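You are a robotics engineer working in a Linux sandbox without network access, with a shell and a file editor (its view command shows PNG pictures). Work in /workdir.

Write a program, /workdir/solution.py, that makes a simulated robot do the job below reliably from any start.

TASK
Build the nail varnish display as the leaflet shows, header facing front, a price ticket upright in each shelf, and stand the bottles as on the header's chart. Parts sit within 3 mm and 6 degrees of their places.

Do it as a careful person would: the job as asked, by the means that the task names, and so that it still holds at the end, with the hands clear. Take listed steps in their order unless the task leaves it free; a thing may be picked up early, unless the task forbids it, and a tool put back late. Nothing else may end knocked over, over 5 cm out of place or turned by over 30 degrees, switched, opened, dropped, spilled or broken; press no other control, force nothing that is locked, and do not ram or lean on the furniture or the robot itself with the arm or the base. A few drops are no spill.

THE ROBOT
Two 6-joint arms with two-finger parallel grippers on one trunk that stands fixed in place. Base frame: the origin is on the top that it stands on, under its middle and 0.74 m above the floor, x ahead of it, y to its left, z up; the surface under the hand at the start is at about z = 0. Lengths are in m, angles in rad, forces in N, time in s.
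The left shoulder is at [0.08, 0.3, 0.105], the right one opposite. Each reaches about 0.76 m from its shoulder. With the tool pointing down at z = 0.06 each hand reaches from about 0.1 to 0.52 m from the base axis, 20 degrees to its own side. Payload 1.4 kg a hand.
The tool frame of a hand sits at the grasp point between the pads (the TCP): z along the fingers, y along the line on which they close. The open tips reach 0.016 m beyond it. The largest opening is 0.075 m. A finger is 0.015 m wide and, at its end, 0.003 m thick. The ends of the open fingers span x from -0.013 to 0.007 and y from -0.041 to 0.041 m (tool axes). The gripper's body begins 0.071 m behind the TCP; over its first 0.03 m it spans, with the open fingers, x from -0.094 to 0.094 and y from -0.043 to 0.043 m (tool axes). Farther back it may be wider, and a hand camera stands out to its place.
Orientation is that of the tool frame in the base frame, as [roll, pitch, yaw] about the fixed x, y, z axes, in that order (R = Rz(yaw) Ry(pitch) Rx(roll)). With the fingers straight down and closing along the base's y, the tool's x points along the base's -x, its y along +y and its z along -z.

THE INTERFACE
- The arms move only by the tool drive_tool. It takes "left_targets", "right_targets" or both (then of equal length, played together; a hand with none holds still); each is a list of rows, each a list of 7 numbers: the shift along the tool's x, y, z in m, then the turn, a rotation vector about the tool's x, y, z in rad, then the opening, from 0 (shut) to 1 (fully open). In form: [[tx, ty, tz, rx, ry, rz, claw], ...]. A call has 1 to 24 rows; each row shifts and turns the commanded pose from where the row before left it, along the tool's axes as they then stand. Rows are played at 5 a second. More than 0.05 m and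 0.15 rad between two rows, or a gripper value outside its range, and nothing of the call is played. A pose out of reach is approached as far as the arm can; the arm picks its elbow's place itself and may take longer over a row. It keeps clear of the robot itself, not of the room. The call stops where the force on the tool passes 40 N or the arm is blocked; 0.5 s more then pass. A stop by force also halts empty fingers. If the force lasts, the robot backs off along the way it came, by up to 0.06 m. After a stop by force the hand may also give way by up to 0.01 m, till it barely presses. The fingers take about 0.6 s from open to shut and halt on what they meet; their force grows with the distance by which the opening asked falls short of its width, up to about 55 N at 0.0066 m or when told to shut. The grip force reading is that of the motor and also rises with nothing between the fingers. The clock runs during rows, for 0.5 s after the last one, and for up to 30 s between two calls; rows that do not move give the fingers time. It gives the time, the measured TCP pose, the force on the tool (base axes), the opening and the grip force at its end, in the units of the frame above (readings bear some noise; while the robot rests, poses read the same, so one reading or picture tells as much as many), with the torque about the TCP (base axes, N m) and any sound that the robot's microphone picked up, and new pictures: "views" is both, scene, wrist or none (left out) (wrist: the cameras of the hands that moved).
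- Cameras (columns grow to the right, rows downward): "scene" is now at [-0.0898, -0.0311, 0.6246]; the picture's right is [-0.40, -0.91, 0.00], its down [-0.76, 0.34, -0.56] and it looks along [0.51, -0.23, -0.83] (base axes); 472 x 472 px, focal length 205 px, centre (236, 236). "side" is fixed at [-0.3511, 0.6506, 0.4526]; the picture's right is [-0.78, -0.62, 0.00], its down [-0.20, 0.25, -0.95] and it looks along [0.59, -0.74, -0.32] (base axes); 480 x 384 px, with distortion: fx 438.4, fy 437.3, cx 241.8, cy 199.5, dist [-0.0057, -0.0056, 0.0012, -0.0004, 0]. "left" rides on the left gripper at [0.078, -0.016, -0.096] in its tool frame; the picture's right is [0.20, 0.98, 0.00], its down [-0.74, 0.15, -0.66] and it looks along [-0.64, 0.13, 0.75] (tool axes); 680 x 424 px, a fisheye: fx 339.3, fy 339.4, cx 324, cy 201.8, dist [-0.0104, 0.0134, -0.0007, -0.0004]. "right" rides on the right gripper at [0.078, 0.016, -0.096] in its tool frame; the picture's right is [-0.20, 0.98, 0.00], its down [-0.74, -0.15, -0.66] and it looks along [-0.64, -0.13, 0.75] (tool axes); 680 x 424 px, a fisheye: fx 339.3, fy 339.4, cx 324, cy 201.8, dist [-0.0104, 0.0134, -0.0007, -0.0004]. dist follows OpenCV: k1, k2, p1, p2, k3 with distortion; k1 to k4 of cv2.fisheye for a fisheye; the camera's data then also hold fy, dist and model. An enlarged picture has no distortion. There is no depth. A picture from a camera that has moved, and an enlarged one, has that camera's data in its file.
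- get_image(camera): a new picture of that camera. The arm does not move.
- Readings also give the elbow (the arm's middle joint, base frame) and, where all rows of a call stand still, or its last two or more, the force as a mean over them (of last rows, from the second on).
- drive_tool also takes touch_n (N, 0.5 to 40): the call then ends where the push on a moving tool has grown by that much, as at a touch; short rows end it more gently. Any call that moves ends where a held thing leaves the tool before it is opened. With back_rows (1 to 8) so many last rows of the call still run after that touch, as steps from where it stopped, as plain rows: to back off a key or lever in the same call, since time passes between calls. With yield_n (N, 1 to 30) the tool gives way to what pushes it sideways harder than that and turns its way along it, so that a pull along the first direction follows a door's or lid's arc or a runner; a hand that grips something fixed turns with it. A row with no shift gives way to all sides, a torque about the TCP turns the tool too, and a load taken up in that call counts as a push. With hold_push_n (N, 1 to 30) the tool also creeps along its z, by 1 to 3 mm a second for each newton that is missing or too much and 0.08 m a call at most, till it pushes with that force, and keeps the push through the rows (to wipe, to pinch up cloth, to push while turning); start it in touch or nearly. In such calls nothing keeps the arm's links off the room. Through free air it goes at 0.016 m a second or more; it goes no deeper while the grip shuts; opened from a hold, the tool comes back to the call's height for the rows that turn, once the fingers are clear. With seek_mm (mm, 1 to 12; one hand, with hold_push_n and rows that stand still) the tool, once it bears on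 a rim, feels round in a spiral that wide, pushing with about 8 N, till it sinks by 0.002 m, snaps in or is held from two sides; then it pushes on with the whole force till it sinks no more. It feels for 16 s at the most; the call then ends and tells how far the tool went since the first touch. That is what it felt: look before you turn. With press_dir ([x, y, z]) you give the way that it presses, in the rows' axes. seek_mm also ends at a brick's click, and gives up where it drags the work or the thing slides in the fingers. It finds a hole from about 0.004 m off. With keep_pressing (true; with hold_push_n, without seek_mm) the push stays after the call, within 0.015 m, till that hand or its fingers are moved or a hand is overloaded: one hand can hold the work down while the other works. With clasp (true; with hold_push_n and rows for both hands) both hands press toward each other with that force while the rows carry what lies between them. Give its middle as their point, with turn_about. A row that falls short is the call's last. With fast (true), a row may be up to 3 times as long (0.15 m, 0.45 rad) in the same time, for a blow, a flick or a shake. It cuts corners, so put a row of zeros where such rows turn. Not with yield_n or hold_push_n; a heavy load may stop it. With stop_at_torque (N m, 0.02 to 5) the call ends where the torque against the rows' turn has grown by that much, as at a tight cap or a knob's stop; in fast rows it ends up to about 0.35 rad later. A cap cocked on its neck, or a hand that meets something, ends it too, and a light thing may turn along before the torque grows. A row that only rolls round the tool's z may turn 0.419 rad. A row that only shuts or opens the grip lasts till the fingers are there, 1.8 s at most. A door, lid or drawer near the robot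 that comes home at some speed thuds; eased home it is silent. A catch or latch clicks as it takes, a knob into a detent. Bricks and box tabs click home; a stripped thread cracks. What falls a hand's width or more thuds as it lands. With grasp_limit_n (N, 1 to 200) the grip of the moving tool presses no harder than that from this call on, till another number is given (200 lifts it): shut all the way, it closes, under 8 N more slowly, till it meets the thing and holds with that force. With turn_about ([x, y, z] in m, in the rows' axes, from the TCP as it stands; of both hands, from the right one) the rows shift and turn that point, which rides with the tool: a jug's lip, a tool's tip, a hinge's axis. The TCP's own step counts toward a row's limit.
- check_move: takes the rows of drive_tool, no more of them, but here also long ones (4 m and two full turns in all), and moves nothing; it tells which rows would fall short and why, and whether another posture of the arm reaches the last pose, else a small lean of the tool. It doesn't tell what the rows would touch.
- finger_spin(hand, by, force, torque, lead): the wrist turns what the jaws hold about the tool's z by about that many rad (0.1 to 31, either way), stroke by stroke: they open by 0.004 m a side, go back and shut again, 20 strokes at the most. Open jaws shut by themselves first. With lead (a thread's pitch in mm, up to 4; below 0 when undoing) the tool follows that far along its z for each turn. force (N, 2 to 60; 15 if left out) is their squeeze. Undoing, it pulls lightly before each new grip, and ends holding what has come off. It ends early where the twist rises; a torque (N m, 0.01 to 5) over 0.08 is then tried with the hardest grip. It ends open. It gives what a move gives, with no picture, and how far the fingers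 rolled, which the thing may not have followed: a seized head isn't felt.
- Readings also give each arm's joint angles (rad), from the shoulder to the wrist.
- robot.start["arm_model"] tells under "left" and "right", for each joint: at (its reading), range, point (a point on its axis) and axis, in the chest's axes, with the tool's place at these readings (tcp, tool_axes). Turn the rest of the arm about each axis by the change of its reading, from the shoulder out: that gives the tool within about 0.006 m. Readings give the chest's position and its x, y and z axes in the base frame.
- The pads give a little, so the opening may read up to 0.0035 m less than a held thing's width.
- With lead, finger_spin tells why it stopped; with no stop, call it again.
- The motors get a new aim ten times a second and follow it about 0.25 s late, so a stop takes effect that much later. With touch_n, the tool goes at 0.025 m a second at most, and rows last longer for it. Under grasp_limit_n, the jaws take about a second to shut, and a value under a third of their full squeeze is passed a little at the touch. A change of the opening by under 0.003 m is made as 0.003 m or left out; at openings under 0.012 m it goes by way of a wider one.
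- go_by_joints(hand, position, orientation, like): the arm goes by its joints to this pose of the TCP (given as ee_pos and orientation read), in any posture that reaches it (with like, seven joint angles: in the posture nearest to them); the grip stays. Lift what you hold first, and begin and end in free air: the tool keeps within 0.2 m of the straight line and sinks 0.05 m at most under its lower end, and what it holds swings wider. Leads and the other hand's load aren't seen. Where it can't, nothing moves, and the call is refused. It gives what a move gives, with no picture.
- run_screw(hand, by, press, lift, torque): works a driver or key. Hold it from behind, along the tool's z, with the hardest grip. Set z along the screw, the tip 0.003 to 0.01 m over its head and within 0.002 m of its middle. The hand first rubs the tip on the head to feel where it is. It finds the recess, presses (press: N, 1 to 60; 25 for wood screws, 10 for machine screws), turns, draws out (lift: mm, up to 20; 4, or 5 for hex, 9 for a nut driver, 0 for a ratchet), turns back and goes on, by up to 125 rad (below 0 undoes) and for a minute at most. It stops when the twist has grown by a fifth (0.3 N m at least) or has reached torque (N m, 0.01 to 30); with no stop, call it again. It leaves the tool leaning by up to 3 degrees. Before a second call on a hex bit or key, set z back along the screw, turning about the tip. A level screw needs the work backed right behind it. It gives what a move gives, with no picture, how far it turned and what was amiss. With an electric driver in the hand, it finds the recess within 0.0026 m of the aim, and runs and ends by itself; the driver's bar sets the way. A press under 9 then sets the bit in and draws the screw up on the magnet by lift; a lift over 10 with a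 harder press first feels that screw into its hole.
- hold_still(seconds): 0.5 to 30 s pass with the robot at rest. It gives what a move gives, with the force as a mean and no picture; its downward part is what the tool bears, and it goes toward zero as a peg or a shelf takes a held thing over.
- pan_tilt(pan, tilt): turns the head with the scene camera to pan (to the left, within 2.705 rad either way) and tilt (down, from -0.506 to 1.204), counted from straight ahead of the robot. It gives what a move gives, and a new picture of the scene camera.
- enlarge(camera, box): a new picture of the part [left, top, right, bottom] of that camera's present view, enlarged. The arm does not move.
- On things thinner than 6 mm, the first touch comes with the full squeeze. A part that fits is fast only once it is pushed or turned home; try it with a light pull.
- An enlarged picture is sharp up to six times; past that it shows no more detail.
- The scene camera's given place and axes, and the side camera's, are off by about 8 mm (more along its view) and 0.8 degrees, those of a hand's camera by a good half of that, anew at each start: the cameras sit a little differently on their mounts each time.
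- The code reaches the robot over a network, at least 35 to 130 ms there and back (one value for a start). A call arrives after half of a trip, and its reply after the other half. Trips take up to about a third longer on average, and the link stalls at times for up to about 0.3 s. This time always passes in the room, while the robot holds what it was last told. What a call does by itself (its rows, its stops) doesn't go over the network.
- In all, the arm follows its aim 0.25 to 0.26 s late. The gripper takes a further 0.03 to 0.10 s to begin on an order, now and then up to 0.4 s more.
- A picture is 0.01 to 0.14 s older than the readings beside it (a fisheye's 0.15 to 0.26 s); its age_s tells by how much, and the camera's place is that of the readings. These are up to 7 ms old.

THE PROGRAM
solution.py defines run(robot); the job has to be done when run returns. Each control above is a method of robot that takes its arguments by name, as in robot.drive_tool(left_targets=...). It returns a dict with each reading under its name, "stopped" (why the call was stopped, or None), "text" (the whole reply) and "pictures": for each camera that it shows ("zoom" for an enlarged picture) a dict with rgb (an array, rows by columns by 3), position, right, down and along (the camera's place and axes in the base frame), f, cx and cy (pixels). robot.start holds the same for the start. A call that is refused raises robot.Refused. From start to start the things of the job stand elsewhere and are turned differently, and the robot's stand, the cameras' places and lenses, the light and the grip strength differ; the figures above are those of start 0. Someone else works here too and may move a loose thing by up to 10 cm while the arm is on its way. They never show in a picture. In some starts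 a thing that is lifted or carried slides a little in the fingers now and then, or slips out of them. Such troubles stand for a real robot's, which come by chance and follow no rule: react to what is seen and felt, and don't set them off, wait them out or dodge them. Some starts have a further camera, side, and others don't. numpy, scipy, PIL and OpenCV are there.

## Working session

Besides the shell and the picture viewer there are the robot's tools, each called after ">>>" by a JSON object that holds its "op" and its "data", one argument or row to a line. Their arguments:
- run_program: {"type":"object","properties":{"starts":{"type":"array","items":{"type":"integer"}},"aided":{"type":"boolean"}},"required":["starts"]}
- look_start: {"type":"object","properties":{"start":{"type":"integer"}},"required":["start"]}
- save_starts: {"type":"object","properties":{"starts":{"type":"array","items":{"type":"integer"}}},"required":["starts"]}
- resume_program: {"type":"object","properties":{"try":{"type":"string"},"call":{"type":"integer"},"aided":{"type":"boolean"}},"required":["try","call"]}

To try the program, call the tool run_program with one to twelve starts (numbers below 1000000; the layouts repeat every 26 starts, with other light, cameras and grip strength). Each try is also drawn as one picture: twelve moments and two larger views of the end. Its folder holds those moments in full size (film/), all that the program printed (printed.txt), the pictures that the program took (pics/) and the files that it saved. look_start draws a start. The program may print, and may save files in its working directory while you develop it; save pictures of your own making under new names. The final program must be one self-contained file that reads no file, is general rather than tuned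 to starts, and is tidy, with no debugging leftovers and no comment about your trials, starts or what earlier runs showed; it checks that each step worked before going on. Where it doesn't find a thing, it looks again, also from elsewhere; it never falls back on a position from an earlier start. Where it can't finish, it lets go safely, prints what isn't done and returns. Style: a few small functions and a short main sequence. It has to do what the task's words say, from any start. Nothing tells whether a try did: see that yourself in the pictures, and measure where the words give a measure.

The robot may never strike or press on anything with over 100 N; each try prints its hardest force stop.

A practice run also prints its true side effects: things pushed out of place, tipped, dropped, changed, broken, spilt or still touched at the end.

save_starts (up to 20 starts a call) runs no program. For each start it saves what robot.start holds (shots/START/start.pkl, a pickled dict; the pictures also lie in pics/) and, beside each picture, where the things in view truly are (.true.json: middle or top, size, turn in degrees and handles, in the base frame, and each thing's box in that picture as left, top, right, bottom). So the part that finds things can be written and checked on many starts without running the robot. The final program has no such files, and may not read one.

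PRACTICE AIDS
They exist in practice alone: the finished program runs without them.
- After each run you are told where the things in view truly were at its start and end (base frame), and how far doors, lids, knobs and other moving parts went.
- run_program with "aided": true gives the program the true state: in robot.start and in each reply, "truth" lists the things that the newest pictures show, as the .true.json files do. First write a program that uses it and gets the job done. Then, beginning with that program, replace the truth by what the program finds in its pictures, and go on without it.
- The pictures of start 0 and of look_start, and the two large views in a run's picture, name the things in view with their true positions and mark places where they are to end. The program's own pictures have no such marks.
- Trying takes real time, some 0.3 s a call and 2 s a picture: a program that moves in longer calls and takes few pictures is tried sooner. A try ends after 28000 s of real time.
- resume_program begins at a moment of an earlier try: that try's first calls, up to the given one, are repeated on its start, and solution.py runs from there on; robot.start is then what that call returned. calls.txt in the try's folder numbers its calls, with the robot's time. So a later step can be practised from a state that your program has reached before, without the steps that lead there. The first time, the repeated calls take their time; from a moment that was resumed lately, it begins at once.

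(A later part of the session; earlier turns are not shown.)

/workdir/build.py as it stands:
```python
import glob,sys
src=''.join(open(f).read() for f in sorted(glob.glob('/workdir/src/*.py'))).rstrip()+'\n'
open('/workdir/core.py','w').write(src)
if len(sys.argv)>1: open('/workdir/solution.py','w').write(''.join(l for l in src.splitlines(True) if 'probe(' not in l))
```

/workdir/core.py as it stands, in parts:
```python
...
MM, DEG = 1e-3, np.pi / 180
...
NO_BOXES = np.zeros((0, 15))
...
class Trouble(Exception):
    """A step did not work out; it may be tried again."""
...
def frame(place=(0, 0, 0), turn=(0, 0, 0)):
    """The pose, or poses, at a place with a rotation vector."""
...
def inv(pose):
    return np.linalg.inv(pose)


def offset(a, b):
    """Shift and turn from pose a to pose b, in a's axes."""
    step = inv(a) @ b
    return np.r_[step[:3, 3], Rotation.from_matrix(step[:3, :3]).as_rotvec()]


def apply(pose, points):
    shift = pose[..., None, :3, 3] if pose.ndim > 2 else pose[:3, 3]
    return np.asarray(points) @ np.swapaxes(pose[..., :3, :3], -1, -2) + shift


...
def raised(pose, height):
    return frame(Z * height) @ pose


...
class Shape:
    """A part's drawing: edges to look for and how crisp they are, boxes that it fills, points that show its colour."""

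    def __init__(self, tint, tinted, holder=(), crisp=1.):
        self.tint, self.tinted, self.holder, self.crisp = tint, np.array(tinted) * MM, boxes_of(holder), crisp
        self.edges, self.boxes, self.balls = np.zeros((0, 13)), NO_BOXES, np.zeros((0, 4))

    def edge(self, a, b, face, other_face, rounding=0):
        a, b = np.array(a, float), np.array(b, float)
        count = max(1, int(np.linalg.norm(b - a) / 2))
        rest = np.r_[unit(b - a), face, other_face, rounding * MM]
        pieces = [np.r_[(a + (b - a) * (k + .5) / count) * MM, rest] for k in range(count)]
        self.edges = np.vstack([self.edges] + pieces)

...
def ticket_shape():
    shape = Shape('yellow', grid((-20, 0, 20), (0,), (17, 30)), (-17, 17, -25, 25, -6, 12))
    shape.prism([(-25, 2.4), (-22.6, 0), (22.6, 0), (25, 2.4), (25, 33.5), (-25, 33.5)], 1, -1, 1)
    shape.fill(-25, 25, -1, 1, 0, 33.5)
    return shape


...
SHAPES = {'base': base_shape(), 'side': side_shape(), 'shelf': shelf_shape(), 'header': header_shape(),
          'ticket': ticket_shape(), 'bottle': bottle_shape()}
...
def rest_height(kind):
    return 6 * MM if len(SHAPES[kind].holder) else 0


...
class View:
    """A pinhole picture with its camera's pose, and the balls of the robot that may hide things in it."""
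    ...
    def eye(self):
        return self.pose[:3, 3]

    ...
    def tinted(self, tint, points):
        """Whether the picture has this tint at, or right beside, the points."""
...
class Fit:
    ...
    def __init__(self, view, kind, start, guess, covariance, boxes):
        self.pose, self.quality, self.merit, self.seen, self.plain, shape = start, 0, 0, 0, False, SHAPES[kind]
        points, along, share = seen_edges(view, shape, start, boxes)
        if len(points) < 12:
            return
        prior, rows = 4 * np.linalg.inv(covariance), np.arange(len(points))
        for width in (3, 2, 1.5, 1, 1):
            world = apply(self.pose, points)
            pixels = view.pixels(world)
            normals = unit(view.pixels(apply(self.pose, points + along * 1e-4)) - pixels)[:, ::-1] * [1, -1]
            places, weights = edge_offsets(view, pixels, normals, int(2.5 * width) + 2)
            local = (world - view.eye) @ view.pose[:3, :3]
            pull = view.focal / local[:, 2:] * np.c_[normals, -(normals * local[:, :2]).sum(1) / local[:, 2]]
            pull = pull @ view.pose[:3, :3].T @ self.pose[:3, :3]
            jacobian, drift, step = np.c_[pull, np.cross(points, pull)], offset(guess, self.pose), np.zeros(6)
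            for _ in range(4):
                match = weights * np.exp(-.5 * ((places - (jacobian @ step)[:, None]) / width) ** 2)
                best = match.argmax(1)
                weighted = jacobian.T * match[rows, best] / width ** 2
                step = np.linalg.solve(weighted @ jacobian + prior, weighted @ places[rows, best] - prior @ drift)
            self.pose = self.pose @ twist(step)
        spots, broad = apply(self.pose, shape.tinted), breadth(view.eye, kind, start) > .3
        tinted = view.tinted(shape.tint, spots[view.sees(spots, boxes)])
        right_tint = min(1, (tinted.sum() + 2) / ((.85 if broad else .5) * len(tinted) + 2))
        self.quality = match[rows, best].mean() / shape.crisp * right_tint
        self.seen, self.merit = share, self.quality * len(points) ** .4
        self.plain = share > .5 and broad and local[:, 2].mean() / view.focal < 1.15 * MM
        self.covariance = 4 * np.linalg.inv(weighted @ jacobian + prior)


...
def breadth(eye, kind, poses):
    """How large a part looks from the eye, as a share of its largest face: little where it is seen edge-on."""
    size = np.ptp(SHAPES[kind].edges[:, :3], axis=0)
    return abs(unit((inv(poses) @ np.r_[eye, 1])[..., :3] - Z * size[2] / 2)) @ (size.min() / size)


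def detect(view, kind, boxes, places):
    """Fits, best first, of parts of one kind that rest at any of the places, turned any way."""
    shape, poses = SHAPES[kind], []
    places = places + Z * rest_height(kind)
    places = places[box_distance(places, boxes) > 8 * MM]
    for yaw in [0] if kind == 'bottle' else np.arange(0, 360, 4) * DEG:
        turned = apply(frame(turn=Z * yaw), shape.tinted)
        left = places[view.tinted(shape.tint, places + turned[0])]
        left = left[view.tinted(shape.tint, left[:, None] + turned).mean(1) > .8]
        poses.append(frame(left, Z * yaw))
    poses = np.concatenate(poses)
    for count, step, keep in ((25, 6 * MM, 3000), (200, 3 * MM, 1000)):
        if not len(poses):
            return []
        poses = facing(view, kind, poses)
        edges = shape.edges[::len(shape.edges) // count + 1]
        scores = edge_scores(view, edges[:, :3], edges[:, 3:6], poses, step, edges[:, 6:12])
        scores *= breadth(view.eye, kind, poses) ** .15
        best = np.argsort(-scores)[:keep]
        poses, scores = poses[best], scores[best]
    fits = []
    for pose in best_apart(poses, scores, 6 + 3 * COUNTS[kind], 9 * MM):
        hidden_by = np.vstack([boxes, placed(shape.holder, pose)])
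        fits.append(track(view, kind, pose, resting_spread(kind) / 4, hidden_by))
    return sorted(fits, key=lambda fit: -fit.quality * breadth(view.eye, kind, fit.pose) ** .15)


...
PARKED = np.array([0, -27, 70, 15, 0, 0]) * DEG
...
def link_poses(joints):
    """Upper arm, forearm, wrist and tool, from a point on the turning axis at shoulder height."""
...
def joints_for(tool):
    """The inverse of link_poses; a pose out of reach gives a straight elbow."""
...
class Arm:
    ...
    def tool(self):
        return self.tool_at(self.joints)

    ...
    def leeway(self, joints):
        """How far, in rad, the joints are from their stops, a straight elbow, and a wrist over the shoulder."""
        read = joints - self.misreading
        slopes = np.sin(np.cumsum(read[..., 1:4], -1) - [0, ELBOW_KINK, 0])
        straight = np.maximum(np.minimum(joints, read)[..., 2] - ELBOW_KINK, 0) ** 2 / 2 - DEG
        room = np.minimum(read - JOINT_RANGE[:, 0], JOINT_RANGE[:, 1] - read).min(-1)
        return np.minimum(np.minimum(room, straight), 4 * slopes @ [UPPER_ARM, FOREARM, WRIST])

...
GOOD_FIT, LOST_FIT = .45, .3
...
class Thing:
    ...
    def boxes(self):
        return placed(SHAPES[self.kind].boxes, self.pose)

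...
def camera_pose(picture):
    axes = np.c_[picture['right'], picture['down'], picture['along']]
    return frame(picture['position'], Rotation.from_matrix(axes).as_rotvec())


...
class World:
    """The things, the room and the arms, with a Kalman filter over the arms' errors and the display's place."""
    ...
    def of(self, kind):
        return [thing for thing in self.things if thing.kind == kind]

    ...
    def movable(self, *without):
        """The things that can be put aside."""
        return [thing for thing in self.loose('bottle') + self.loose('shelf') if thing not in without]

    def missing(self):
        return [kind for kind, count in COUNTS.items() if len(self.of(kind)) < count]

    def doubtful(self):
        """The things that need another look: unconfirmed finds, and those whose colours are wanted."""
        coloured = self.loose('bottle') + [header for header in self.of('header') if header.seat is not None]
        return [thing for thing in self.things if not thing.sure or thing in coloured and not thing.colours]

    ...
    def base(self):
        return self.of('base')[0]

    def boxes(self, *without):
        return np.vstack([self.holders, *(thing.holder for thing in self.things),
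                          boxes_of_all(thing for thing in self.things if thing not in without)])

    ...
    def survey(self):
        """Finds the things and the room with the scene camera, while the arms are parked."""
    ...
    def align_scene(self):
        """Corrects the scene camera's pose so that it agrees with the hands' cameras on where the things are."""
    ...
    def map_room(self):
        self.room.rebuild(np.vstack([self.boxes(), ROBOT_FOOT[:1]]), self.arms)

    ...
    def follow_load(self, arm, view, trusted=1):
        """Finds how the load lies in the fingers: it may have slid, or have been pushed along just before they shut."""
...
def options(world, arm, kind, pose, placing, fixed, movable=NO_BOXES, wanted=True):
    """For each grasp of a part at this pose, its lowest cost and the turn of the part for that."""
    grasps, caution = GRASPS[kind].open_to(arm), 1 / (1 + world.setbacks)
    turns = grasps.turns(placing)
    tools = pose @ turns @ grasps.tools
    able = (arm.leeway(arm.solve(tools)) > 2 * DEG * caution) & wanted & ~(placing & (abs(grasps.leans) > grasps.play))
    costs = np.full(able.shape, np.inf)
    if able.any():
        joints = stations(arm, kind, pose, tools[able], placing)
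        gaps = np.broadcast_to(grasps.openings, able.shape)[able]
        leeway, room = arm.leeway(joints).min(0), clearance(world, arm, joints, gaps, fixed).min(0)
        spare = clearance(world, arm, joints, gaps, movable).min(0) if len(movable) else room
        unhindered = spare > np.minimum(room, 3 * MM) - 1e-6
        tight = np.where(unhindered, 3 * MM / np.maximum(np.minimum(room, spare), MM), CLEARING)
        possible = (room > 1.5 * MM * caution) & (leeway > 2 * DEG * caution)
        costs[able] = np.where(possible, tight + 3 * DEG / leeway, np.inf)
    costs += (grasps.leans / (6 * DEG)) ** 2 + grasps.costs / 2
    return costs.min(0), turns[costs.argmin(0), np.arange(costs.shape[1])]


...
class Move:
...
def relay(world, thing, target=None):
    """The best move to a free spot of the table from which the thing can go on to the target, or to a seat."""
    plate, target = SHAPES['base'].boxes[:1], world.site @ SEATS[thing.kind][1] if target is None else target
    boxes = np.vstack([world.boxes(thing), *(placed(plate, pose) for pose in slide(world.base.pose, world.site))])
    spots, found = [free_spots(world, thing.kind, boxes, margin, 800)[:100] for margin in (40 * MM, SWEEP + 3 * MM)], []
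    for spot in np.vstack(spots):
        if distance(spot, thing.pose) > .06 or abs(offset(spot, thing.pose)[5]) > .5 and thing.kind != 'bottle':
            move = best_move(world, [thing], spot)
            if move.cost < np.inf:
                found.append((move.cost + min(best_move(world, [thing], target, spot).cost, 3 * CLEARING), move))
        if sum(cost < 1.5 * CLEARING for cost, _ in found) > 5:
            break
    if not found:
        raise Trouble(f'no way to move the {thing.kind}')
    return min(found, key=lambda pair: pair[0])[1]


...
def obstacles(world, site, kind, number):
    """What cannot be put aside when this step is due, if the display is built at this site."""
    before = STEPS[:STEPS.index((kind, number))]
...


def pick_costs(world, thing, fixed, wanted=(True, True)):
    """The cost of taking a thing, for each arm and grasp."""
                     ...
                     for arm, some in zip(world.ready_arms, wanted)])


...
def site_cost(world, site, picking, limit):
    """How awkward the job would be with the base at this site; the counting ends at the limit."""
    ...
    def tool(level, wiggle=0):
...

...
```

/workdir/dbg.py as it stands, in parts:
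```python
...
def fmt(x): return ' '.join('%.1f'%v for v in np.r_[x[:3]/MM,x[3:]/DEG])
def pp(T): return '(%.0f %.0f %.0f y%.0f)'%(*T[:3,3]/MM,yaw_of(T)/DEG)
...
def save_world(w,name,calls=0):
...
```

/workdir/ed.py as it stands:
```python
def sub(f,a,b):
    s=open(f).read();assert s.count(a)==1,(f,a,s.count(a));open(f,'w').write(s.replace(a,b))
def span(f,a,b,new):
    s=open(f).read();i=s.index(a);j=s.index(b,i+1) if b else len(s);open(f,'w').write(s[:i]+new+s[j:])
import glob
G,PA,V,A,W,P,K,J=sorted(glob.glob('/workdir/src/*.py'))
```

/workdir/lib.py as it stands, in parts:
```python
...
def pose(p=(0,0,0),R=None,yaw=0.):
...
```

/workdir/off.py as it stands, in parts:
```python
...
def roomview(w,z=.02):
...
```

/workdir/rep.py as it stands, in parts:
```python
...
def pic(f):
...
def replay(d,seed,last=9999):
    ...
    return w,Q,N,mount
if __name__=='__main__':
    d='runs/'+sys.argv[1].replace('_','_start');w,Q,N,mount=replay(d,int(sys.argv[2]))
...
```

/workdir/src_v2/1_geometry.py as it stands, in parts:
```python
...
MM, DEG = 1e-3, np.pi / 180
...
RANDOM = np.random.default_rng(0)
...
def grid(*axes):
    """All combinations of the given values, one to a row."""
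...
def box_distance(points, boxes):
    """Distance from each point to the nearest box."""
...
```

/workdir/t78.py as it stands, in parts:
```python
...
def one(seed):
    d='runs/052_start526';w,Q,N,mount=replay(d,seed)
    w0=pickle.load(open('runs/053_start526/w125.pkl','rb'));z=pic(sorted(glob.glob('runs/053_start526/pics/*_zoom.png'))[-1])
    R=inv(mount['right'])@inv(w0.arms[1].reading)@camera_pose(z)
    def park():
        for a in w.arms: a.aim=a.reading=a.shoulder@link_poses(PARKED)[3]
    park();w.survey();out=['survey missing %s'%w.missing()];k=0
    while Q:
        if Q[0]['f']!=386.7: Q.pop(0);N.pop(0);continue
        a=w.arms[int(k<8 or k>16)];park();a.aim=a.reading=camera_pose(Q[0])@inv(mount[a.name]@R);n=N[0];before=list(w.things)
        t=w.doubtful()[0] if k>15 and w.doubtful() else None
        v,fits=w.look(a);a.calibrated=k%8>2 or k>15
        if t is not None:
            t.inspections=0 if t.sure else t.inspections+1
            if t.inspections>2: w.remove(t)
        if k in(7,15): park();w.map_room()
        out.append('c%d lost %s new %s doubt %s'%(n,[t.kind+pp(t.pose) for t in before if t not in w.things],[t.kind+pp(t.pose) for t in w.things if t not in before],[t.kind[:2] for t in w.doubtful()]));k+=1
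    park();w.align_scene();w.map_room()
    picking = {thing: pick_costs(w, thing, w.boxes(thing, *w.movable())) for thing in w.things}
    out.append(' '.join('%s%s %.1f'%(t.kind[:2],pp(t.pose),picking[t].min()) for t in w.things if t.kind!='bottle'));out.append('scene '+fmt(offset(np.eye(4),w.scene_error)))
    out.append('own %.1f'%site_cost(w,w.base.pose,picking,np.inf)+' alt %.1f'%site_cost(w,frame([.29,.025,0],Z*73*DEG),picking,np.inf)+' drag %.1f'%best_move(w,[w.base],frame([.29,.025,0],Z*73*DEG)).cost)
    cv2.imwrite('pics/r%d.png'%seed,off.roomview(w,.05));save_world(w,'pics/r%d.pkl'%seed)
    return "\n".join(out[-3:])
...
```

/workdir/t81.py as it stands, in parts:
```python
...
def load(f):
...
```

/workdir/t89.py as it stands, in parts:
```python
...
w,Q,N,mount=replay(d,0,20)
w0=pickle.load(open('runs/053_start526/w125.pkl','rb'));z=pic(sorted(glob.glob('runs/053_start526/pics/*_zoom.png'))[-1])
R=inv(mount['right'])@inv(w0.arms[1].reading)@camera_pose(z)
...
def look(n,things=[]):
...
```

View /workdir/pics/a.png

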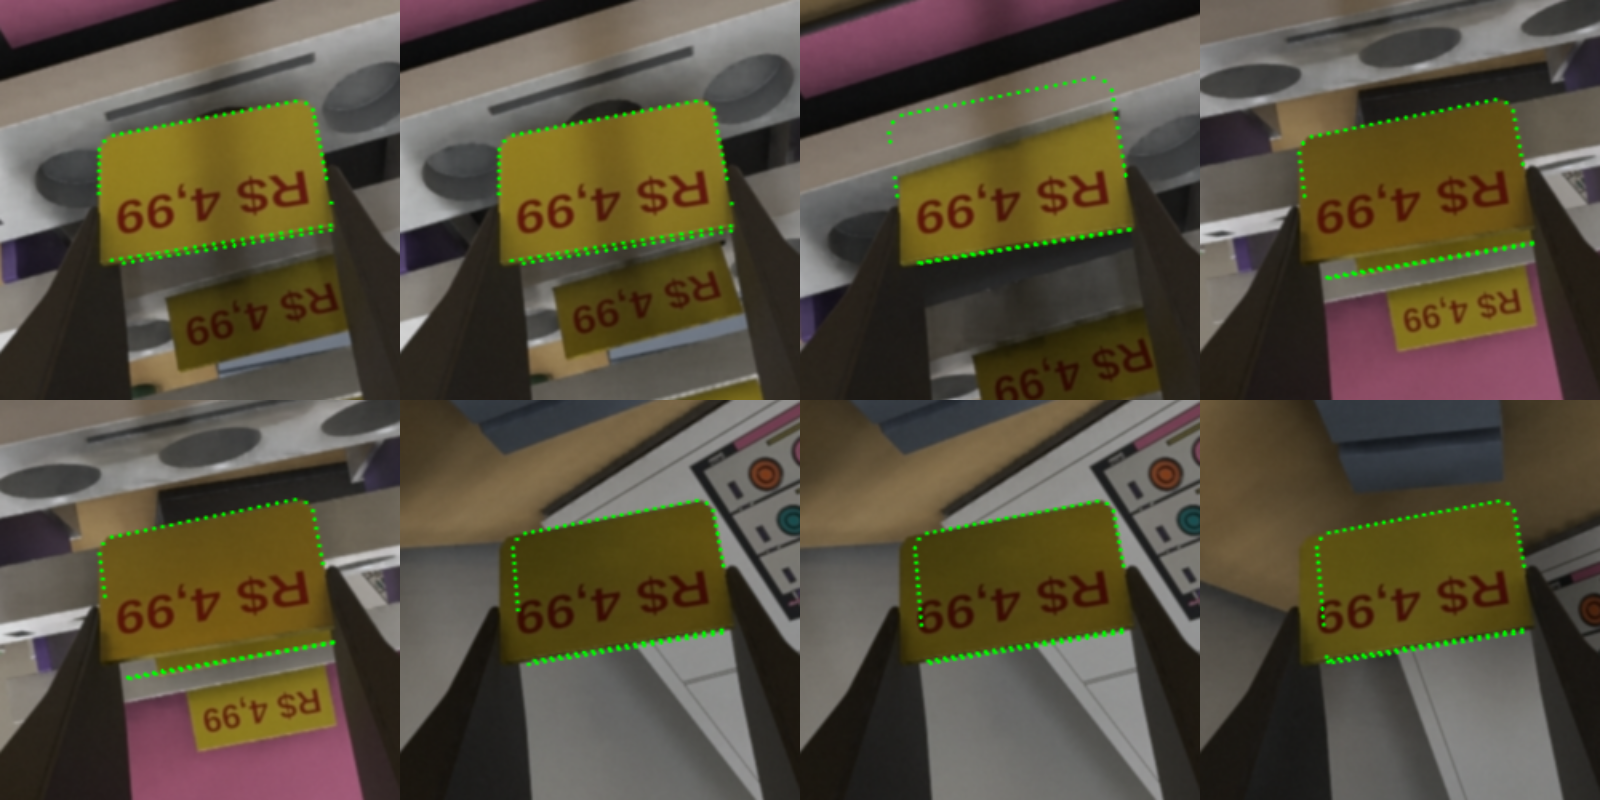

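```bash
cd /workdir && cat > t91.py <<'E'
from rep import *
import off
from multiprocessing import Pool
def one(seed):
    d='runs/058_start513';w,Q,N,mount=replay(d,seed,127)
    w0=pickle.load(open('runs/053_start526/w125.pkl','rb'));z=pic(sorted(glob.glob('runs/053_start526/pics/*_zoom.png'))[-1])
    R=inv(mount['right'])@inv(w0.arms[1].reading)@camera_pose(z)
    def park():
        for a in w.arms: a.aim=a.reading=a.shoulder@link_poses(PARKED)[3]
    park();w.survey();out=['survey missing %s'%w.missing()];k=0
    while Q:
        if Q[0]['f']!=386.7: Q.pop(0);N.pop(0);continue
        lee=[a.leeway(joints_for(inv(a.shoulder)@camera_pose(Q[0])@inv(mount[a.name]@R)))/DEG for a in w.arms]
        a=w.arms[int(k<8) if k<16 else int(np.argmax(lee))];park();a.aim=a.reading=camera_pose(Q[0])@inv(mount[a.name]@R);n=N[0];before=list(w.things)
        t=w.doubtful()[0] if k>15 and w.doubtful() else None
        v,fits=w.look(a);a.calibrated=k%8>2 or k>15
        if k in(7,15): park();w.map_room()
        out.append('c%d %s %s q%.2f lost %s new %s doubt %s'%(n,a.name,np.round(lee),fits[w.base].quality,[t.kind+pp(t.pose) for t in before if t not in w.things],[t.kind+pp(t.pose) for t in w.things if t not in before],[t.kind[:2] for t in w.doubtful()]));k+=1
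    park();w.align_scene();w.map_room();w.site=w.base.pose
    picking = {thing: pick_costs(w, thing, w.boxes(thing, *w.movable())) for thing in w.things}
    out.append(' '.join('%s%s %s'%(t.kind[:2],pp(t.pose),picking[t].min(1)) for t in w.things if t.kind!='bottle'));out.append('scene '+fmt(offset(np.eye(4),w.scene_error)))
    out.append('own %.1f'%site_cost(w,w.base.pose,picking,np.inf)+str([pick_costs(w,t,obstacles(w,w.site,'shelf',2)).min(1) for t in w.of('shelf')]))
    cv2.imwrite('pics/r%d.png'%seed,off.roomview(w,.05));save_world(w,'pics/r%d.pkl'%seed)
    return "\n".join(out[-3 if seed else 0:])
if __name__=='__main__':
    with Pool(2) as P:
        for o in P.map(one,range(int(sys.argv[1]),int(sys.argv[2])),1): print(o,'\n')
E
time python3 t91.py 0 2
```

```text
survey missing ['side']
c23 right [-39.  11.] q0.79 lost [] new [] doubt ['he', 'ti', 'ti', 'ti', 'bo', 'bo', 'bo', 'bo', 'bo', 'bo', 'bo', 'bo', 'bo', 'sh', 'sh', 'sh']
c30 right [-50.   8.] q0.78 lost [] new [] doubt ['he', 'ti', 'ti', 'ti', 'bo', 'bo', 'bo', 'bo', 'bo', 'bo', 'bo', 'bo', 'bo', 'sh', 'sh', 'sh']
c35 right [-28.  14.] q0.74 lost [] new [] doubt ['he', 'ti', 'ti', 'ti', 'bo', 'bo', 'bo', 'bo', 'bo', 'bo', 'bo', 'bo', 'bo', 'sh', 'sh', 'sh']
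c40 right [-60.  11.] q0.79 lost [] new [] doubt ['he', 'ti', 'ti', 'ti', 'bo', 'bo', 'bo', 'bo', 'bo', 'bo', 'bo', 'bo', 'bo', 'sh', 'sh', 'sh']
c47 right [-47.  37.] q0.72 lost [] new [] doubt ['he', 'ti', 'ti', 'ti', 'bo', 'bo', 'bo', 'bo', 'bo', 'bo', 'bo', 'bo', 'bo', 'sh', 'sh']
c52 right [-40.   9.] q0.82 lost [] new [] doubt ['he', 'ti', 'ti', 'ti', 'bo', 'bo', 'bo', 'bo', 'bo', 'bo', 'bo', 'sh', 'sh']
c57 right [18. 36.] q0.82 lost [] new ['side(407 -167 6 y-98)'] doubt ['he', 'ti', 'ti', 'ti', 'bo', 'bo', 'bo', 'bo', 'bo', 'bo', 'bo', 'sh', 'sh', 'si']
c62 right [-12.  15.] q0.78 lost [] new ['side(413 -111 6 y-98)'] doubt ['ti', 'ti', 'ti', 'bo', 'bo', 'bo', 'bo', 'bo', 'bo', 'sh', 'sh', 'si', 'si']
c71 left [ 11. -52.] q0.82 lost [] new [] doubt ['ti', 'ti', 'ti', 'bo', 'bo', 'bo', 'bo', 'bo', 'bo', 'sh', 'sh', 'si', 'si']
c78 left [ 12. -29.] q0.82 lost [] new [] doubt ['ti', 'ti', 'ti', 'bo', 'bo', 'bo', 'bo', 'bo', 'bo', 'sh', 'sh', 'si', 'si']
c83 left [  9. -11.] q0.78 lost [] new [] doubt ['ti', 'ti', 'ti', 'bo', 'bo', 'bo', 'bo', 'bo', 'bo', 'sh', 'sh', 'si', 'si']
c88 left [ 32. -41.] q0.78 lost [] new [] doubt ['ti', 'ti', 'ti', 'bo', 'bo', 'bo', 'bo', 'bo', 'bo', 'sh', 'sh', 'si', 'si']
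c93 left [ 37. -43.] q0.72 lost [] new [] doubt ['ti', 'ti', 'ti', 'bo', 'bo', 'bo', 'bo', 'bo', 'sh', 'si']
c98 left [ 25. -54.] q0.80 lost [] new [] doubt ['ti', 'ti', 'ti', 'bo', 'bo', 'bo', 'bo', 'sh']
c103 left [ 13. -31.] q0.80 lost [] new [] doubt ['ti', 'ti', 'ti', 'bo', 'bo', 'bo', 'sh']
c108 left [ 13. -45.] q0.78 lost [] new [] doubt ['ti', 'ti', 'ti', 'bo', 'bo', 'bo', 'sh']
c113 right [-6. 20.] q0.63 lost [] new [] doubt ['ti', 'bo', 'bo', 'bo', 'sh']
c116 right [-6. 15.] q0.52 lost [] new [] doubt ['bo', 'bo', 'sh']
c119 right [10. 10.] q0.81 lost [] new [] doubt ['bo', 'sh']
c122 right [-26.   8.] q0.73 lost [] new [] doubt ['sh']
c127 left [ 14. -23.] q0.76 lost [] new [] doubt []
ba(299 40 0 y-89) [0.882 0.924] he(541 222 5 y-68) [0.31  inf] ti(423 -296 7 y-82) [  inf 0.589] ti(373 -304 7 y98) [  inf 0.568] ti(473 -289 7 y98) [  inf 0.654] sh(571 63 -4 y-176) [inf inf] sh(359 369 -0 y112) [0.719   inf] sh(246 274 0 y-78) [0.705 1.147] si(408 -167 6 y-98) [0.438 0.238] si(415 -111 5 y-98) [0.347 0.246]
scene -0.5 -0.3 -1.5 -0.7 -0.1 0.1
own 12.2[array([inf, inf]), array([0.719,   inf]), array([0.705, 4.356])] 

ba(299 40 0 y-89) [0.882 0.924] he(541 223 5 y-68) [0.309   inf] ti(423 -297 7 y98) [  inf 0.597] ti(372 -304 6 y98) [  inf 0.598] ti(473 -290 7 y98) [  inf 0.663] sh(566 61 -0 y-176) [0.962 1.312] sh(359 369 -0 y112) [0.713   inf] sh(245 274 0 y-78) [0.706 1.15 ] si(407 -167 6 y-98) [0.439 0.238] si(415 -111 5 y-98) [0.347 0.246]
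scene -0.6 -0.1 -1.0 -0.8 -0.0 0.0
own 10.8[array([0.962, 1.312]), array([0.713,   inf]), array([0.706, 4.345])] 

real	1m34.434s
user	2m58.297s
sys	0m1.205s
```

View /workdir/pics/r0.png

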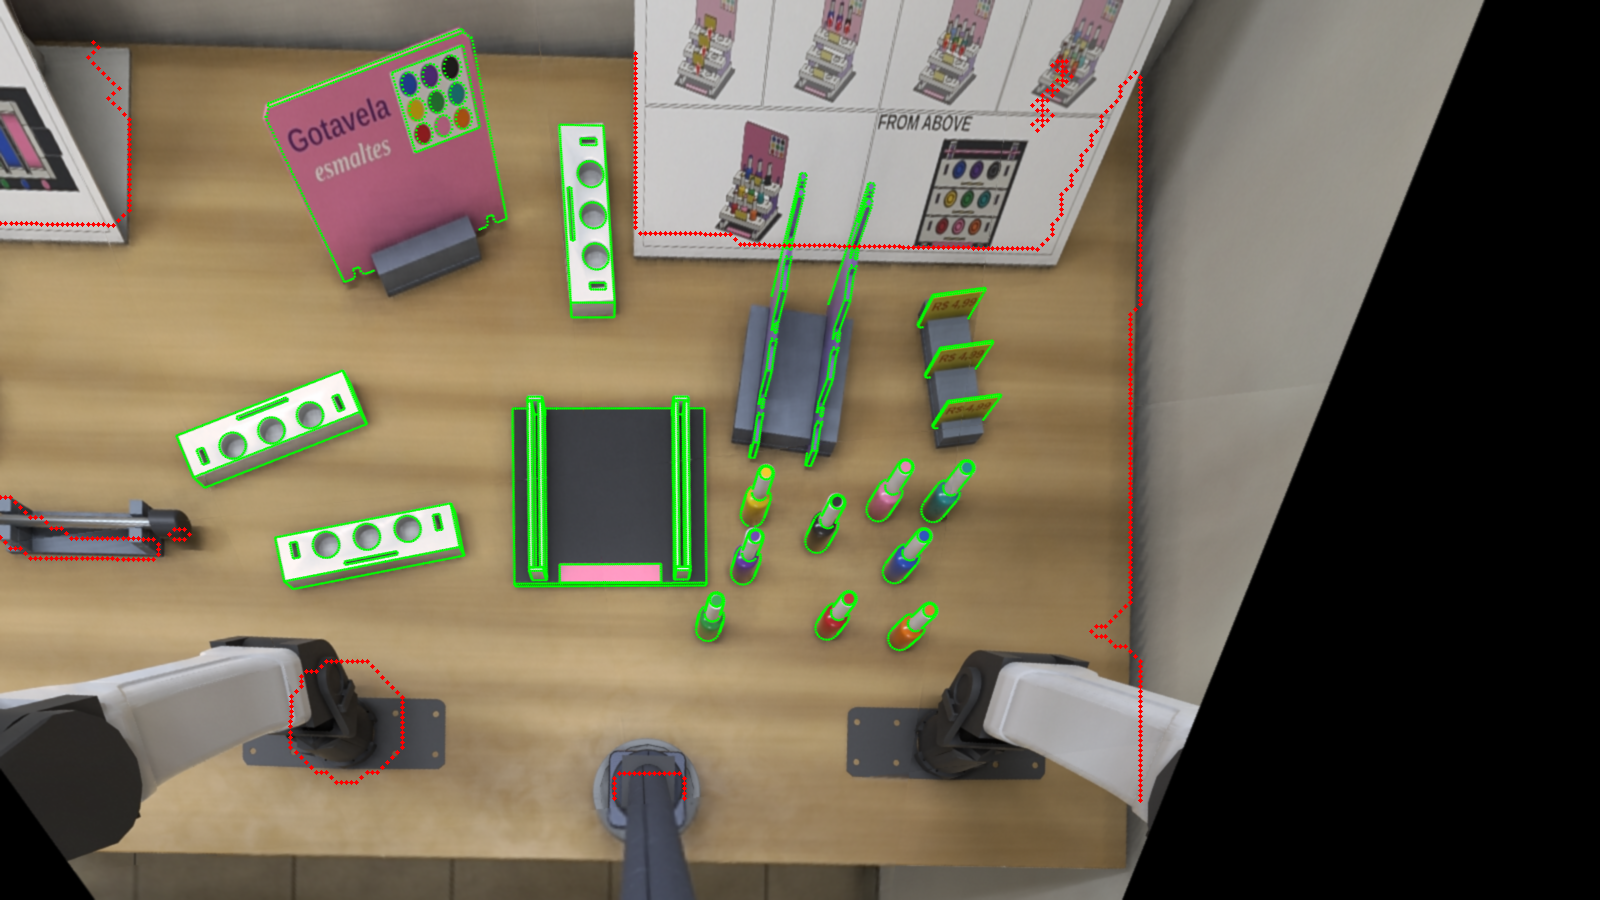

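```bash
cd /workdir && cp -r src src_v3 && python3 - <<'E'
from dbg import *
for k,s in SHAPES.items(): print(k,len(s.tinted),box_distance(s.tinted,s.holder).min())
E
grep -n "def box_distance" -A12 src/1_geometry.py; grep -n "def raised" -A4 src/1_geometry.py; cat > t92.py <<'E'
"""recorded ticket loads: how often does a wide search win, and does the new tint change results"""
from dbg import *
from types import SimpleNamespace as NS
from multiprocessing import Pool
OLD=grid((-20,0,20),(0,),(17,30))*MM;NEW=grid((-20,0,20),(0,),(17,30,3,8))*MM
def one(f):
    L=pickle.load(open(f,'rb'));k=[i for i,x in enumerate(L['fits']) if x[0]=='ticket' and x[4]]
    if not k or 'g.pkl' in f: return
    v=View(cv2.imdecode(L['rgb'],1),L['pose'],np.array([[L['focal'],0,L['centre'][0]],[0,L['focal'],L['centre'][1]],[0,0,1]]),L['balls']);out=[]
    for T in (OLD,NEW):
        SHAPES['ticket'].tinted=T;core.RANDOM.bit_generator.state=np.random.default_rng(0).bit_generator.state
        a=NS(load=NS(kind='ticket'),tool=L['tool'],hold=L['pre']['hold']);a.load.pose=a.tool@a.hold
        fit=World.follow_load(NS(boxes=lambda t:L['boxes'][k[0]]),a,v);out.append((fit.quality,offset(L['pre']['hold'],a.hold)))
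    return f,out
if __name__=='__main__':
    F=sorted(glob.glob('runs/049_*/looks/*.pkl')+glob.glob('runs/045_start256/looks/*.pkl')+glob.glob('runs/048_*/looks/*.pkl')+glob.glob('runs/050_*/looks/*.pkl'))
    with Pool(2) as P: R=[r for r in P.map(one,F,8) if r]
    q=np.array([[o[0] for o in r[1]] for r in R]);print(len(R),q.mean(0),(q<GOOD_FIT).sum(0),np.percentile(q[:,1]-q[:,0],[0,1,5,25,50,95]))
    for f,(a,b) in R:
        if abs(a[1]-b[1])[:3].max()>1.5*MM or abs(a[1][:3]).max()>3*MM or b[0]<GOOD_FIT or a[0]-b[0]>.1: print(f[5:],'%.2f'%a[0],fmt(a[1]),'| %.2f'%b[0],fmt(b[1]))
E
time python3 t92.py
```

```text
base 5 1.0
side 21 0.002999999999999999
shelf 12 1.0
header 18 0.02
ticket 6 0.005000000000000001
bottle 1 1.0
128:def box_distance(points, boxes):
129-    """Distance from each point to the nearest box."""
130-    def measure(some):
131-        outside = np.maximum(abs(in_box_axes(some, boxes)) - boxes[:, 3:6], 0)
132-        return np.sqrt(np.einsum('...i,...i', outside, outside).min(-1))
133-
134-    return in_batches(measure, points) if len(boxes) else np.ones(points.shape[:-1])
135-
136-
137-def behind_boxes(eye, points, boxes, grow):
138-    def hidden(some):
139-        start, half = in_box_axes(eye, boxes), boxes[:, 3:6] + grow
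140-        ray = in_box_axes(some, boxes) - start + 1e-12
77:def raised(pose, height):
78-    return frame(Z * height) @ pose
79-
80-
81-def nudged(poses, change):
397 [0.753 0.731] [0 3] [-0.301 -0.28  -0.189  0.     0.     0.   ]
048_start248/looks/080.pkl 0.76 -0.2 0.0 -0.3 -0.3 0.1 -0.0 | 0.57 -0.2 0.0 -0.3 -0.3 0.1 -0.0
048_start248/looks/081.pkl 0.70 -0.5 0.3 -0.2 0.2 0.0 0.0 | 0.52 -0.5 0.3 -0.2 0.2 0.0 0.0
048_start248/looks/082.pkl 0.85 0.3 -0.2 0.1 0.0 -0.1 0.0 | 0.63 0.3 -0.2 0.1 0.0 -0.1 0.0
048_start248/looks/089.pkl 0.80 8.4 1.5 8.8 0.2 -0.6 0.6 | 0.80 8.4 1.5 8.8 0.2 -0.6 0.6
048_start248/looks/090.pkl 0.52 -4.9 -0.8 -0.3 -0.6 0.7 -0.1 | 0.39 -0.0 0.0 0.0 -0.0 0.0 0.0
048_start248/looks/091.pkl 0.47 -0.6 -1.2 -0.4 -0.6 0.0 -0.3 | 0.35 0.0 -0.0 0.0 0.0 -0.0 -0.0
048_start248/looks/092.pkl 0.48 3.3 0.6 0.5 0.1 -1.1 0.2 | 0.41 -0.0 0.0 0.0 0.0 -0.0 0.0
048_start311/looks/081.pkl 0.84 0.8 1.4 -1.3 0.6 -0.9 -0.3 | 0.70 0.8 1.4 -1.3 0.6 -0.9 -0.3
048_start311/looks/082.pkl 0.84 -0.4 -0.6 -0.0 -0.4 0.5 0.1 | 0.56 -0.4 -0.6 -0.0 -0.4 0.5 0.1
048_start311/looks/083.pkl 0.87 -0.1 0.0 -0.1 0.1 0.1 0.1 | 0.58 -0.1 0.0 -0.1 0.1 0.1 0.1
048_start311/looks/084.pkl 0.86 0.1 -0.2 -0.2 -0.1 -0.0 -0.0 | 0.71 0.1 -0.2 -0.2 -0.1 -0.0 -0.0
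048_start311/looks/085.pkl 0.86 -0.1 0.3 -0.6 -0.0 0.1 -0.0 | 0.57 -0.1 0.3 -0.6 -0.0 0.1 -0.0
048_start311/looks/086.pkl 0.86 -0.2 -0.1 -0.2 -0.1 0.1 0.0 | 0.57 -0.2 -0.1 -0.2 -0.1 0.1 0.0
048_start311/looks/087.pkl 0.84 -0.1 -0.1 -0.0 0.0 0.1 0.1 | 0.70 -0.1 -0.1 -0.0 0.0 0.1 0.1
048_start311/looks/088.pkl 0.82 -0.5 -0.5 -0.3 -0.6 0.5 -0.2 | 0.68 -0.5 -0.5 -0.3 -0.6 0.5 -0.2
048_start311/looks/089.pkl 0.83 0.7 0.5 -0.5 0.4 -0.4 0.0 | 0.69 0.7 0.5 -0.5 0.4 -0.4 0.0
048_start311/looks/090.pkl 0.79 -0.8 -0.2 0.3 0.1 0.7 0.0 | 0.68 4.1 -0.4 -0.4 0.0 -2.5 0.2
048_start311/looks/095.pkl 0.87 1.3 -0.5 -0.5 0.1 0.0 -0.1 | 0.72 1.3 -0.5 -0.5 0.0 0.0 -0.1
048_start311/looks/096.pkl 0.77 -0.8 -0.8 -0.4 -1.0 1.2 0.2 | 0.64 -0.8 -0.8 -0.4 -1.0 1.2 0.2
049_start321/looks/069.pkl 0.79 1.1 -0.5 -1.0 -0.7 -0.8 0.1 | 0.53 1.1 -0.5 -1.0 -0.7 -0.8 0.1
049_start321/looks/077.pkl 0.70 1.1 0.5 -0.2 0.7 0.3 0.2 | 0.53 1.1 0.5 -0.2 0.7 0.3 0.2
049_start321/looks/078.pkl 0.67 -0.8 0.3 0.3 0.9 1.1 0.2 | 0.50 -0.8 0.3 0.3 0.9 1.1 0.2
049_start321/looks/079.pkl 0.72 1.0 -0.6 -1.2 -1.0 -1.1 0.1 | 0.54 1.0 -0.6 -1.2 -1.0 -1.1 0.1
049_start321/looks/080.pkl 0.77 0.5 -0.2 -0.4 -0.1 -0.2 0.0 | 0.58 0.5 -0.2 -0.4 -0.1 -0.2 0.0
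049_start321/looks/086.pkl 0.66 -1.4 0.2 0.2 -0.1 -0.0 0.2 | 0.50 -1.4 0.2 0.2 -0.1 -0.0 0.2
049_start321/looks/087.pkl 0.76 0.1 -0.2 -0.3 -0.4 0.0 0.2 | 0.57 0.1 -0.2 -0.3 -0.4 0.0 0.2
049_start324/looks/090.pkl 0.81 -0.1 0.3 -0.0 0.2 -0.2 0.1 | 0.60 -0.1 0.3 -0.0 0.2 -0.2 0.1
049_start324/looks/091.pkl 0.81 -0.2 0.0 -0.3 0.2 -0.2 -0.0 | 0.61 -0.2 0.0 -0.3 0.2 -0.2 -0.0
049_start324/looks/103.pkl 0.77 -0.6 -0.5 0.4 -0.9 0.5 0.1 | 0.57 -0.6 -0.5 0.4 -0.9 0.5 0.1
049_start324/looks/104.pkl 0.77 -0.5 -0.6 -0.3 -0.5 0.5 -0.0 | 0.58 -0.5 -0.6 -0.3 -0.5 0.5 -0.0
049_start324/looks/105.pkl 0.74 0.9 -0.3 -0.3 -0.1 -2.1 -0.1 | 0.63 0.9 -0.3 -0.3 -0.1 -2.1 -0.1
049_start324/looks/109.pkl 0.79 3.1 -1.0 -0.7 0.0 -0.4 -0.3 | 0.79 3.1 -1.0 -0.7 0.0 -0.4 -0.3
049_start327/looks/086.pkl 0.76 0.9 1.6 1.4 0.2 0.2 0.5 | 0.57 0.9 1.6 1.4 0.2 0.2 0.5
049_start327/looks/087.pkl 0.75 -0.2 0.1 -0.2 -0.1 0.2 0.1 | 0.56 -0.2 0.1 -0.2 -0.1 0.2 0.1
049_start327/looks/088.pkl 0.86 0.0 -0.1 -0.6 0.0 -0.1 -0.0 | 0.56 -0.1 -0.1 -0.5 0.1 -0.2 0.0
049_start327/looks/089.pkl 0.80 0.1 0.3 0.0 0.1 -0.1 0.1 | 0.68 0.1 0.3 0.0 0.1 -0.1 0.1
049_start327/looks/094.pkl 0.67 0.7 1.6 1.1 0.3 0.2 0.6 | 0.50 0.7 1.6 1.1 0.3 0.2 0.6
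049_start327/looks/095.pkl 0.73 -0.1 0.4 -0.1 0.0 0.1 0.2 | 0.55 -0.1 0.4 -0.1 0.0 0.1 0.2
049_start327/looks/096.pkl 0.58 -5.8 0.0 0.3 -0.0 2.0 0.0 | 0.58 -5.8 0.0 0.3 -0.0 2.0 0.0
049_start328/looks/066.pkl 0.76 0.0 -0.4 1.2 0.7 0.8 0.2 | 0.57 0.0 -0.4 1.2 0.7 0.8 0.2
049_start328/looks/067.pkl 0.76 0.6 0.2 -0.8 -0.1 -0.2 -0.1 | 0.57 0.6 0.2 -0.8 -0.1 -0.2 -0.1
049_start328/looks/068.pkl 0.83 0.5 -0.6 -0.3 -0.4 -0.5 0.1 | 0.62 0.5 -0.6 -0.3 -0.4 -0.5 0.1
049_start328/looks/069.pkl 0.82 -0.0 -0.0 -0.6 -0.1 0.1 0.0 | 0.61 -0.0 -0.0 -0.6 -0.1 0.1 0.0
049_start328/looks/070.pkl 0.84 0.4 0.1 -0.6 -0.0 -0.2 -0.0 | 0.72 0.4 0.1 -0.6 -0.0 -0.2 -0.0
049_start328/looks/077.pkl 0.74 -0.3 0.2 0.0 0.6 0.4 0.1 | 0.55 -0.3 0.2 0.0 0.6 0.4 0.1
050_start313/looks/079.pkl 0.82 0.5 1.0 -1.3 0.0 -0.4 -0.4 | 0.55 0.5 1.0 -1.3 0.0 -0.4 -0.4
050_start313/looks/080.pkl 0.82 -0.4 -0.1 0.4 0.2 0.2 0.1 | 0.55 -0.4 -0.1 0.4 0.2 0.2 0.1
050_start313/looks/081.pkl 0.81 0.2 0.2 -0.1 0.0 -0.1 -0.2 | 0.69 0.2 0.2 -0.1 0.0 -0.1 -0.2
real	1m26.983s
user	2m22.340s
sys	0m9.971s
```

```bash
cd /workdir && python3 - <<'E'
from ed import *
sub(PA,"""    \"\"\"A part's drawing: edges to look for and how crisp they are, boxes that it fills, points that show its colour.\"\"\"
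""","""    \"\"\"A part's drawing: edges to look for and how crisp they are, boxes that it fills, points that show its colour.

    The exposed points are those that its holder does not cover.
    \"\"\"
""")
sub(PA,"""        self.edges, self.boxes, self.balls = np.zeros((0, 13)), NO_BOXES, np.zeros((0, 4))
""","""        self.edges, self.boxes, self.balls = np.zeros((0, 13)), NO_BOXES, np.zeros((0, 4))
        self.exposed = self.tinted[box_distance(self.tinted, self.holder) > 0]
""")
sub(PA,"""    shape = Shape('yellow', grid((-20, 0, 20), (0,), (17, 30)), (-17, 17, -25, 25, -6, 12))
""","""    tinted = np.vstack([grid((-20, 0, 20), (0,), (17, 30)), grid((-14, 0, 14), (0,), (3, 7))])
    shape = Shape('yellow', tinted, (-17, 17, -25, 25, -6, 12))
""")
sub(V,"""        spots, broad = apply(self.pose, shape.tinted), breadth(view.eye, kind, start) > .3
""","""        broad = breadth(view.eye, kind, start) > .3
        spots = apply(self.pose, shape.tinted if broad else shape.exposed)
""")
sub(V,"turned = apply(frame(turn=Z * yaw), shape.tinted)","turned = apply(frame(turn=Z * yaw), shape.exposed)")
sub(P,"""    turns = grasps.turns(placing)
    tools = pose @ turns @ grasps.tools
""","""    pose = raised(pose, max(0, rest_height(kind) - pose[2, 3]))  # seen from afar, it may seem sunk into the table
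    turns = grasps.turns(placing)
    tools = pose @ turns @ grasps.tools
""")
sub(P,"""    if not found:
        raise Trouble(f'no way to move the {thing.kind}')
""","""    if not found:
        thing.sure, thing.vagueness = False, np.inf
        raise Trouble(f'no way to move the {thing.kind}')
""")
E
python3 build.py; sed -i "s/^OLD=.*/OLD=grid((-20,0,20),(0,),(17,30))*MM;NEW=SHAPES['ticket'].tinted/" t92.py; time python3 t92.py; python3 t90.py | tail -32
```

```text
397 [0.753 0.753] [0 0] [0. 0. 0. 0. 0. 0.]
048_start248/looks/089.pkl 0.80 8.4 1.5 8.8 0.2 -0.6 0.6 | 0.80 8.4 1.5 8.8 0.2 -0.6 0.6
048_start248/looks/090.pkl 0.52 -4.9 -0.8 -0.3 -0.6 0.7 -0.1 | 0.52 -4.9 -0.8 -0.3 -0.6 0.7 -0.1
048_start248/looks/092.pkl 0.48 3.3 0.6 0.5 0.1 -1.1 0.2 | 0.48 3.3 0.6 0.5 0.1 -1.1 0.2
049_start324/looks/109.pkl 0.79 3.1 -1.0 -0.7 0.0 -0.4 -0.3 | 0.79 3.1 -1.0 -0.7 0.0 -0.4 -0.3
049_start327/looks/096.pkl 0.58 -5.8 0.0 0.3 -0.0 2.0 0.0 | 0.58 -5.8 0.0 0.3 -0.0 2.0 0.0
     q 0.61 seen 0.83 -0.1 -0.2 0.1 -0.2 0.1 0.0
  -> 1.4 5.8 -1.3 20.0 -0.2 -0.2 | to seat -1.0 -1.3 23.7 -0.1 7.9 0.2
643
     q 0.54 seen 0.57 0.0 0.0 -0.4 -0.6 0.0 0.1
     q 0.60 seen 0.58 0.0 -2.1 -1.1 -7.8 0.0 0.0
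     q 0.66 seen 0.54 0.0 -6.3 -0.7 -20.2 -0.0 0.1
  -> 1.4 0.1 -4.1 -0.2 -0.2 -0.1 | to seat 0.4 -7.2 1.7 -20.5 8.3 1.7
648
     q 0.58 seen 0.80 0.1 4.2 3.1 2.9 -0.7 -0.1
     q 0.65 seen 0.84 0.1 3.3 3.5 5.2 -0.4 0.1
     q 0.66 seen 0.76 0.0 3.2 3.6 5.6 -0.4 0.1
  -> 1.5 4.3 -1.1 2.7 -0.9 -0.2 | to seat 5.9 12.9 27.7 9.3 2.0 5.1
649
     q 0.60 seen 0.78 0.0 0.1 -0.0 0.3 -0.3 -0.2
     q 0.68 seen 0.76 0.0 -0.9 0.5 1.8 -0.1 -0.2
     q 0.67 seen 0.77 0.0 -0.8 0.5 1.8 -0.1 -0.2
  -> 1.5 4.5 -1.1 3.0 -1.2 -0.4 | to seat 5.8 13.1 27.7 9.6 1.7 4.9
654
     q 0.63 seen 0.80 -0.8 9.1 -3.9 6.8 0.6 -0.3
     q 0.64 seen 0.82 -0.0 1.5 -0.3 14.3 0.5 -0.6
     q 0.64 seen 0.82 -0.0 1.5 -0.3 14.4 0.5 -0.6
  -> 0.9 13.8 -4.5 9.8 -0.6 -0.6 | to seat -65.7 473.7 3.6 13.7 15.0 48.0
655
     q 0.66 seen 0.81 -0.2 1.3 -0.7 -0.4 0.1 -0.0
     q 0.69 seen 0.81 -0.4 3.7 -2.2 -3.7 0.2 0.0
     q 0.69 seen 0.81 -0.4 3.0 -1.7 -2.6 0.2 0.0
  -> 0.7 15.2 -5.0 9.5 -0.5 -0.7 | to seat -67.0 474.5 3.4 13.3 15.0 48.0
658
     q 0.59 seen 0.83 -0.2 0.9 -0.5 -0.1 0.3 -0.1
     q 0.61 seen 0.83 -0.4 2.8 -1.7 -4.1 0.2 0.1
     q 0.61 seen 0.83 -0.4 2.4 -1.5 -3.5 0.1 0.0
  -> 0.5 16.2 -5.4 9.4 -0.1 -0.7 | to seat -55.8 467.2 -4.1 0.3 -8.7 49.6
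real	1m17.748s
user	2m14.308s
sys	0m7.375s
```

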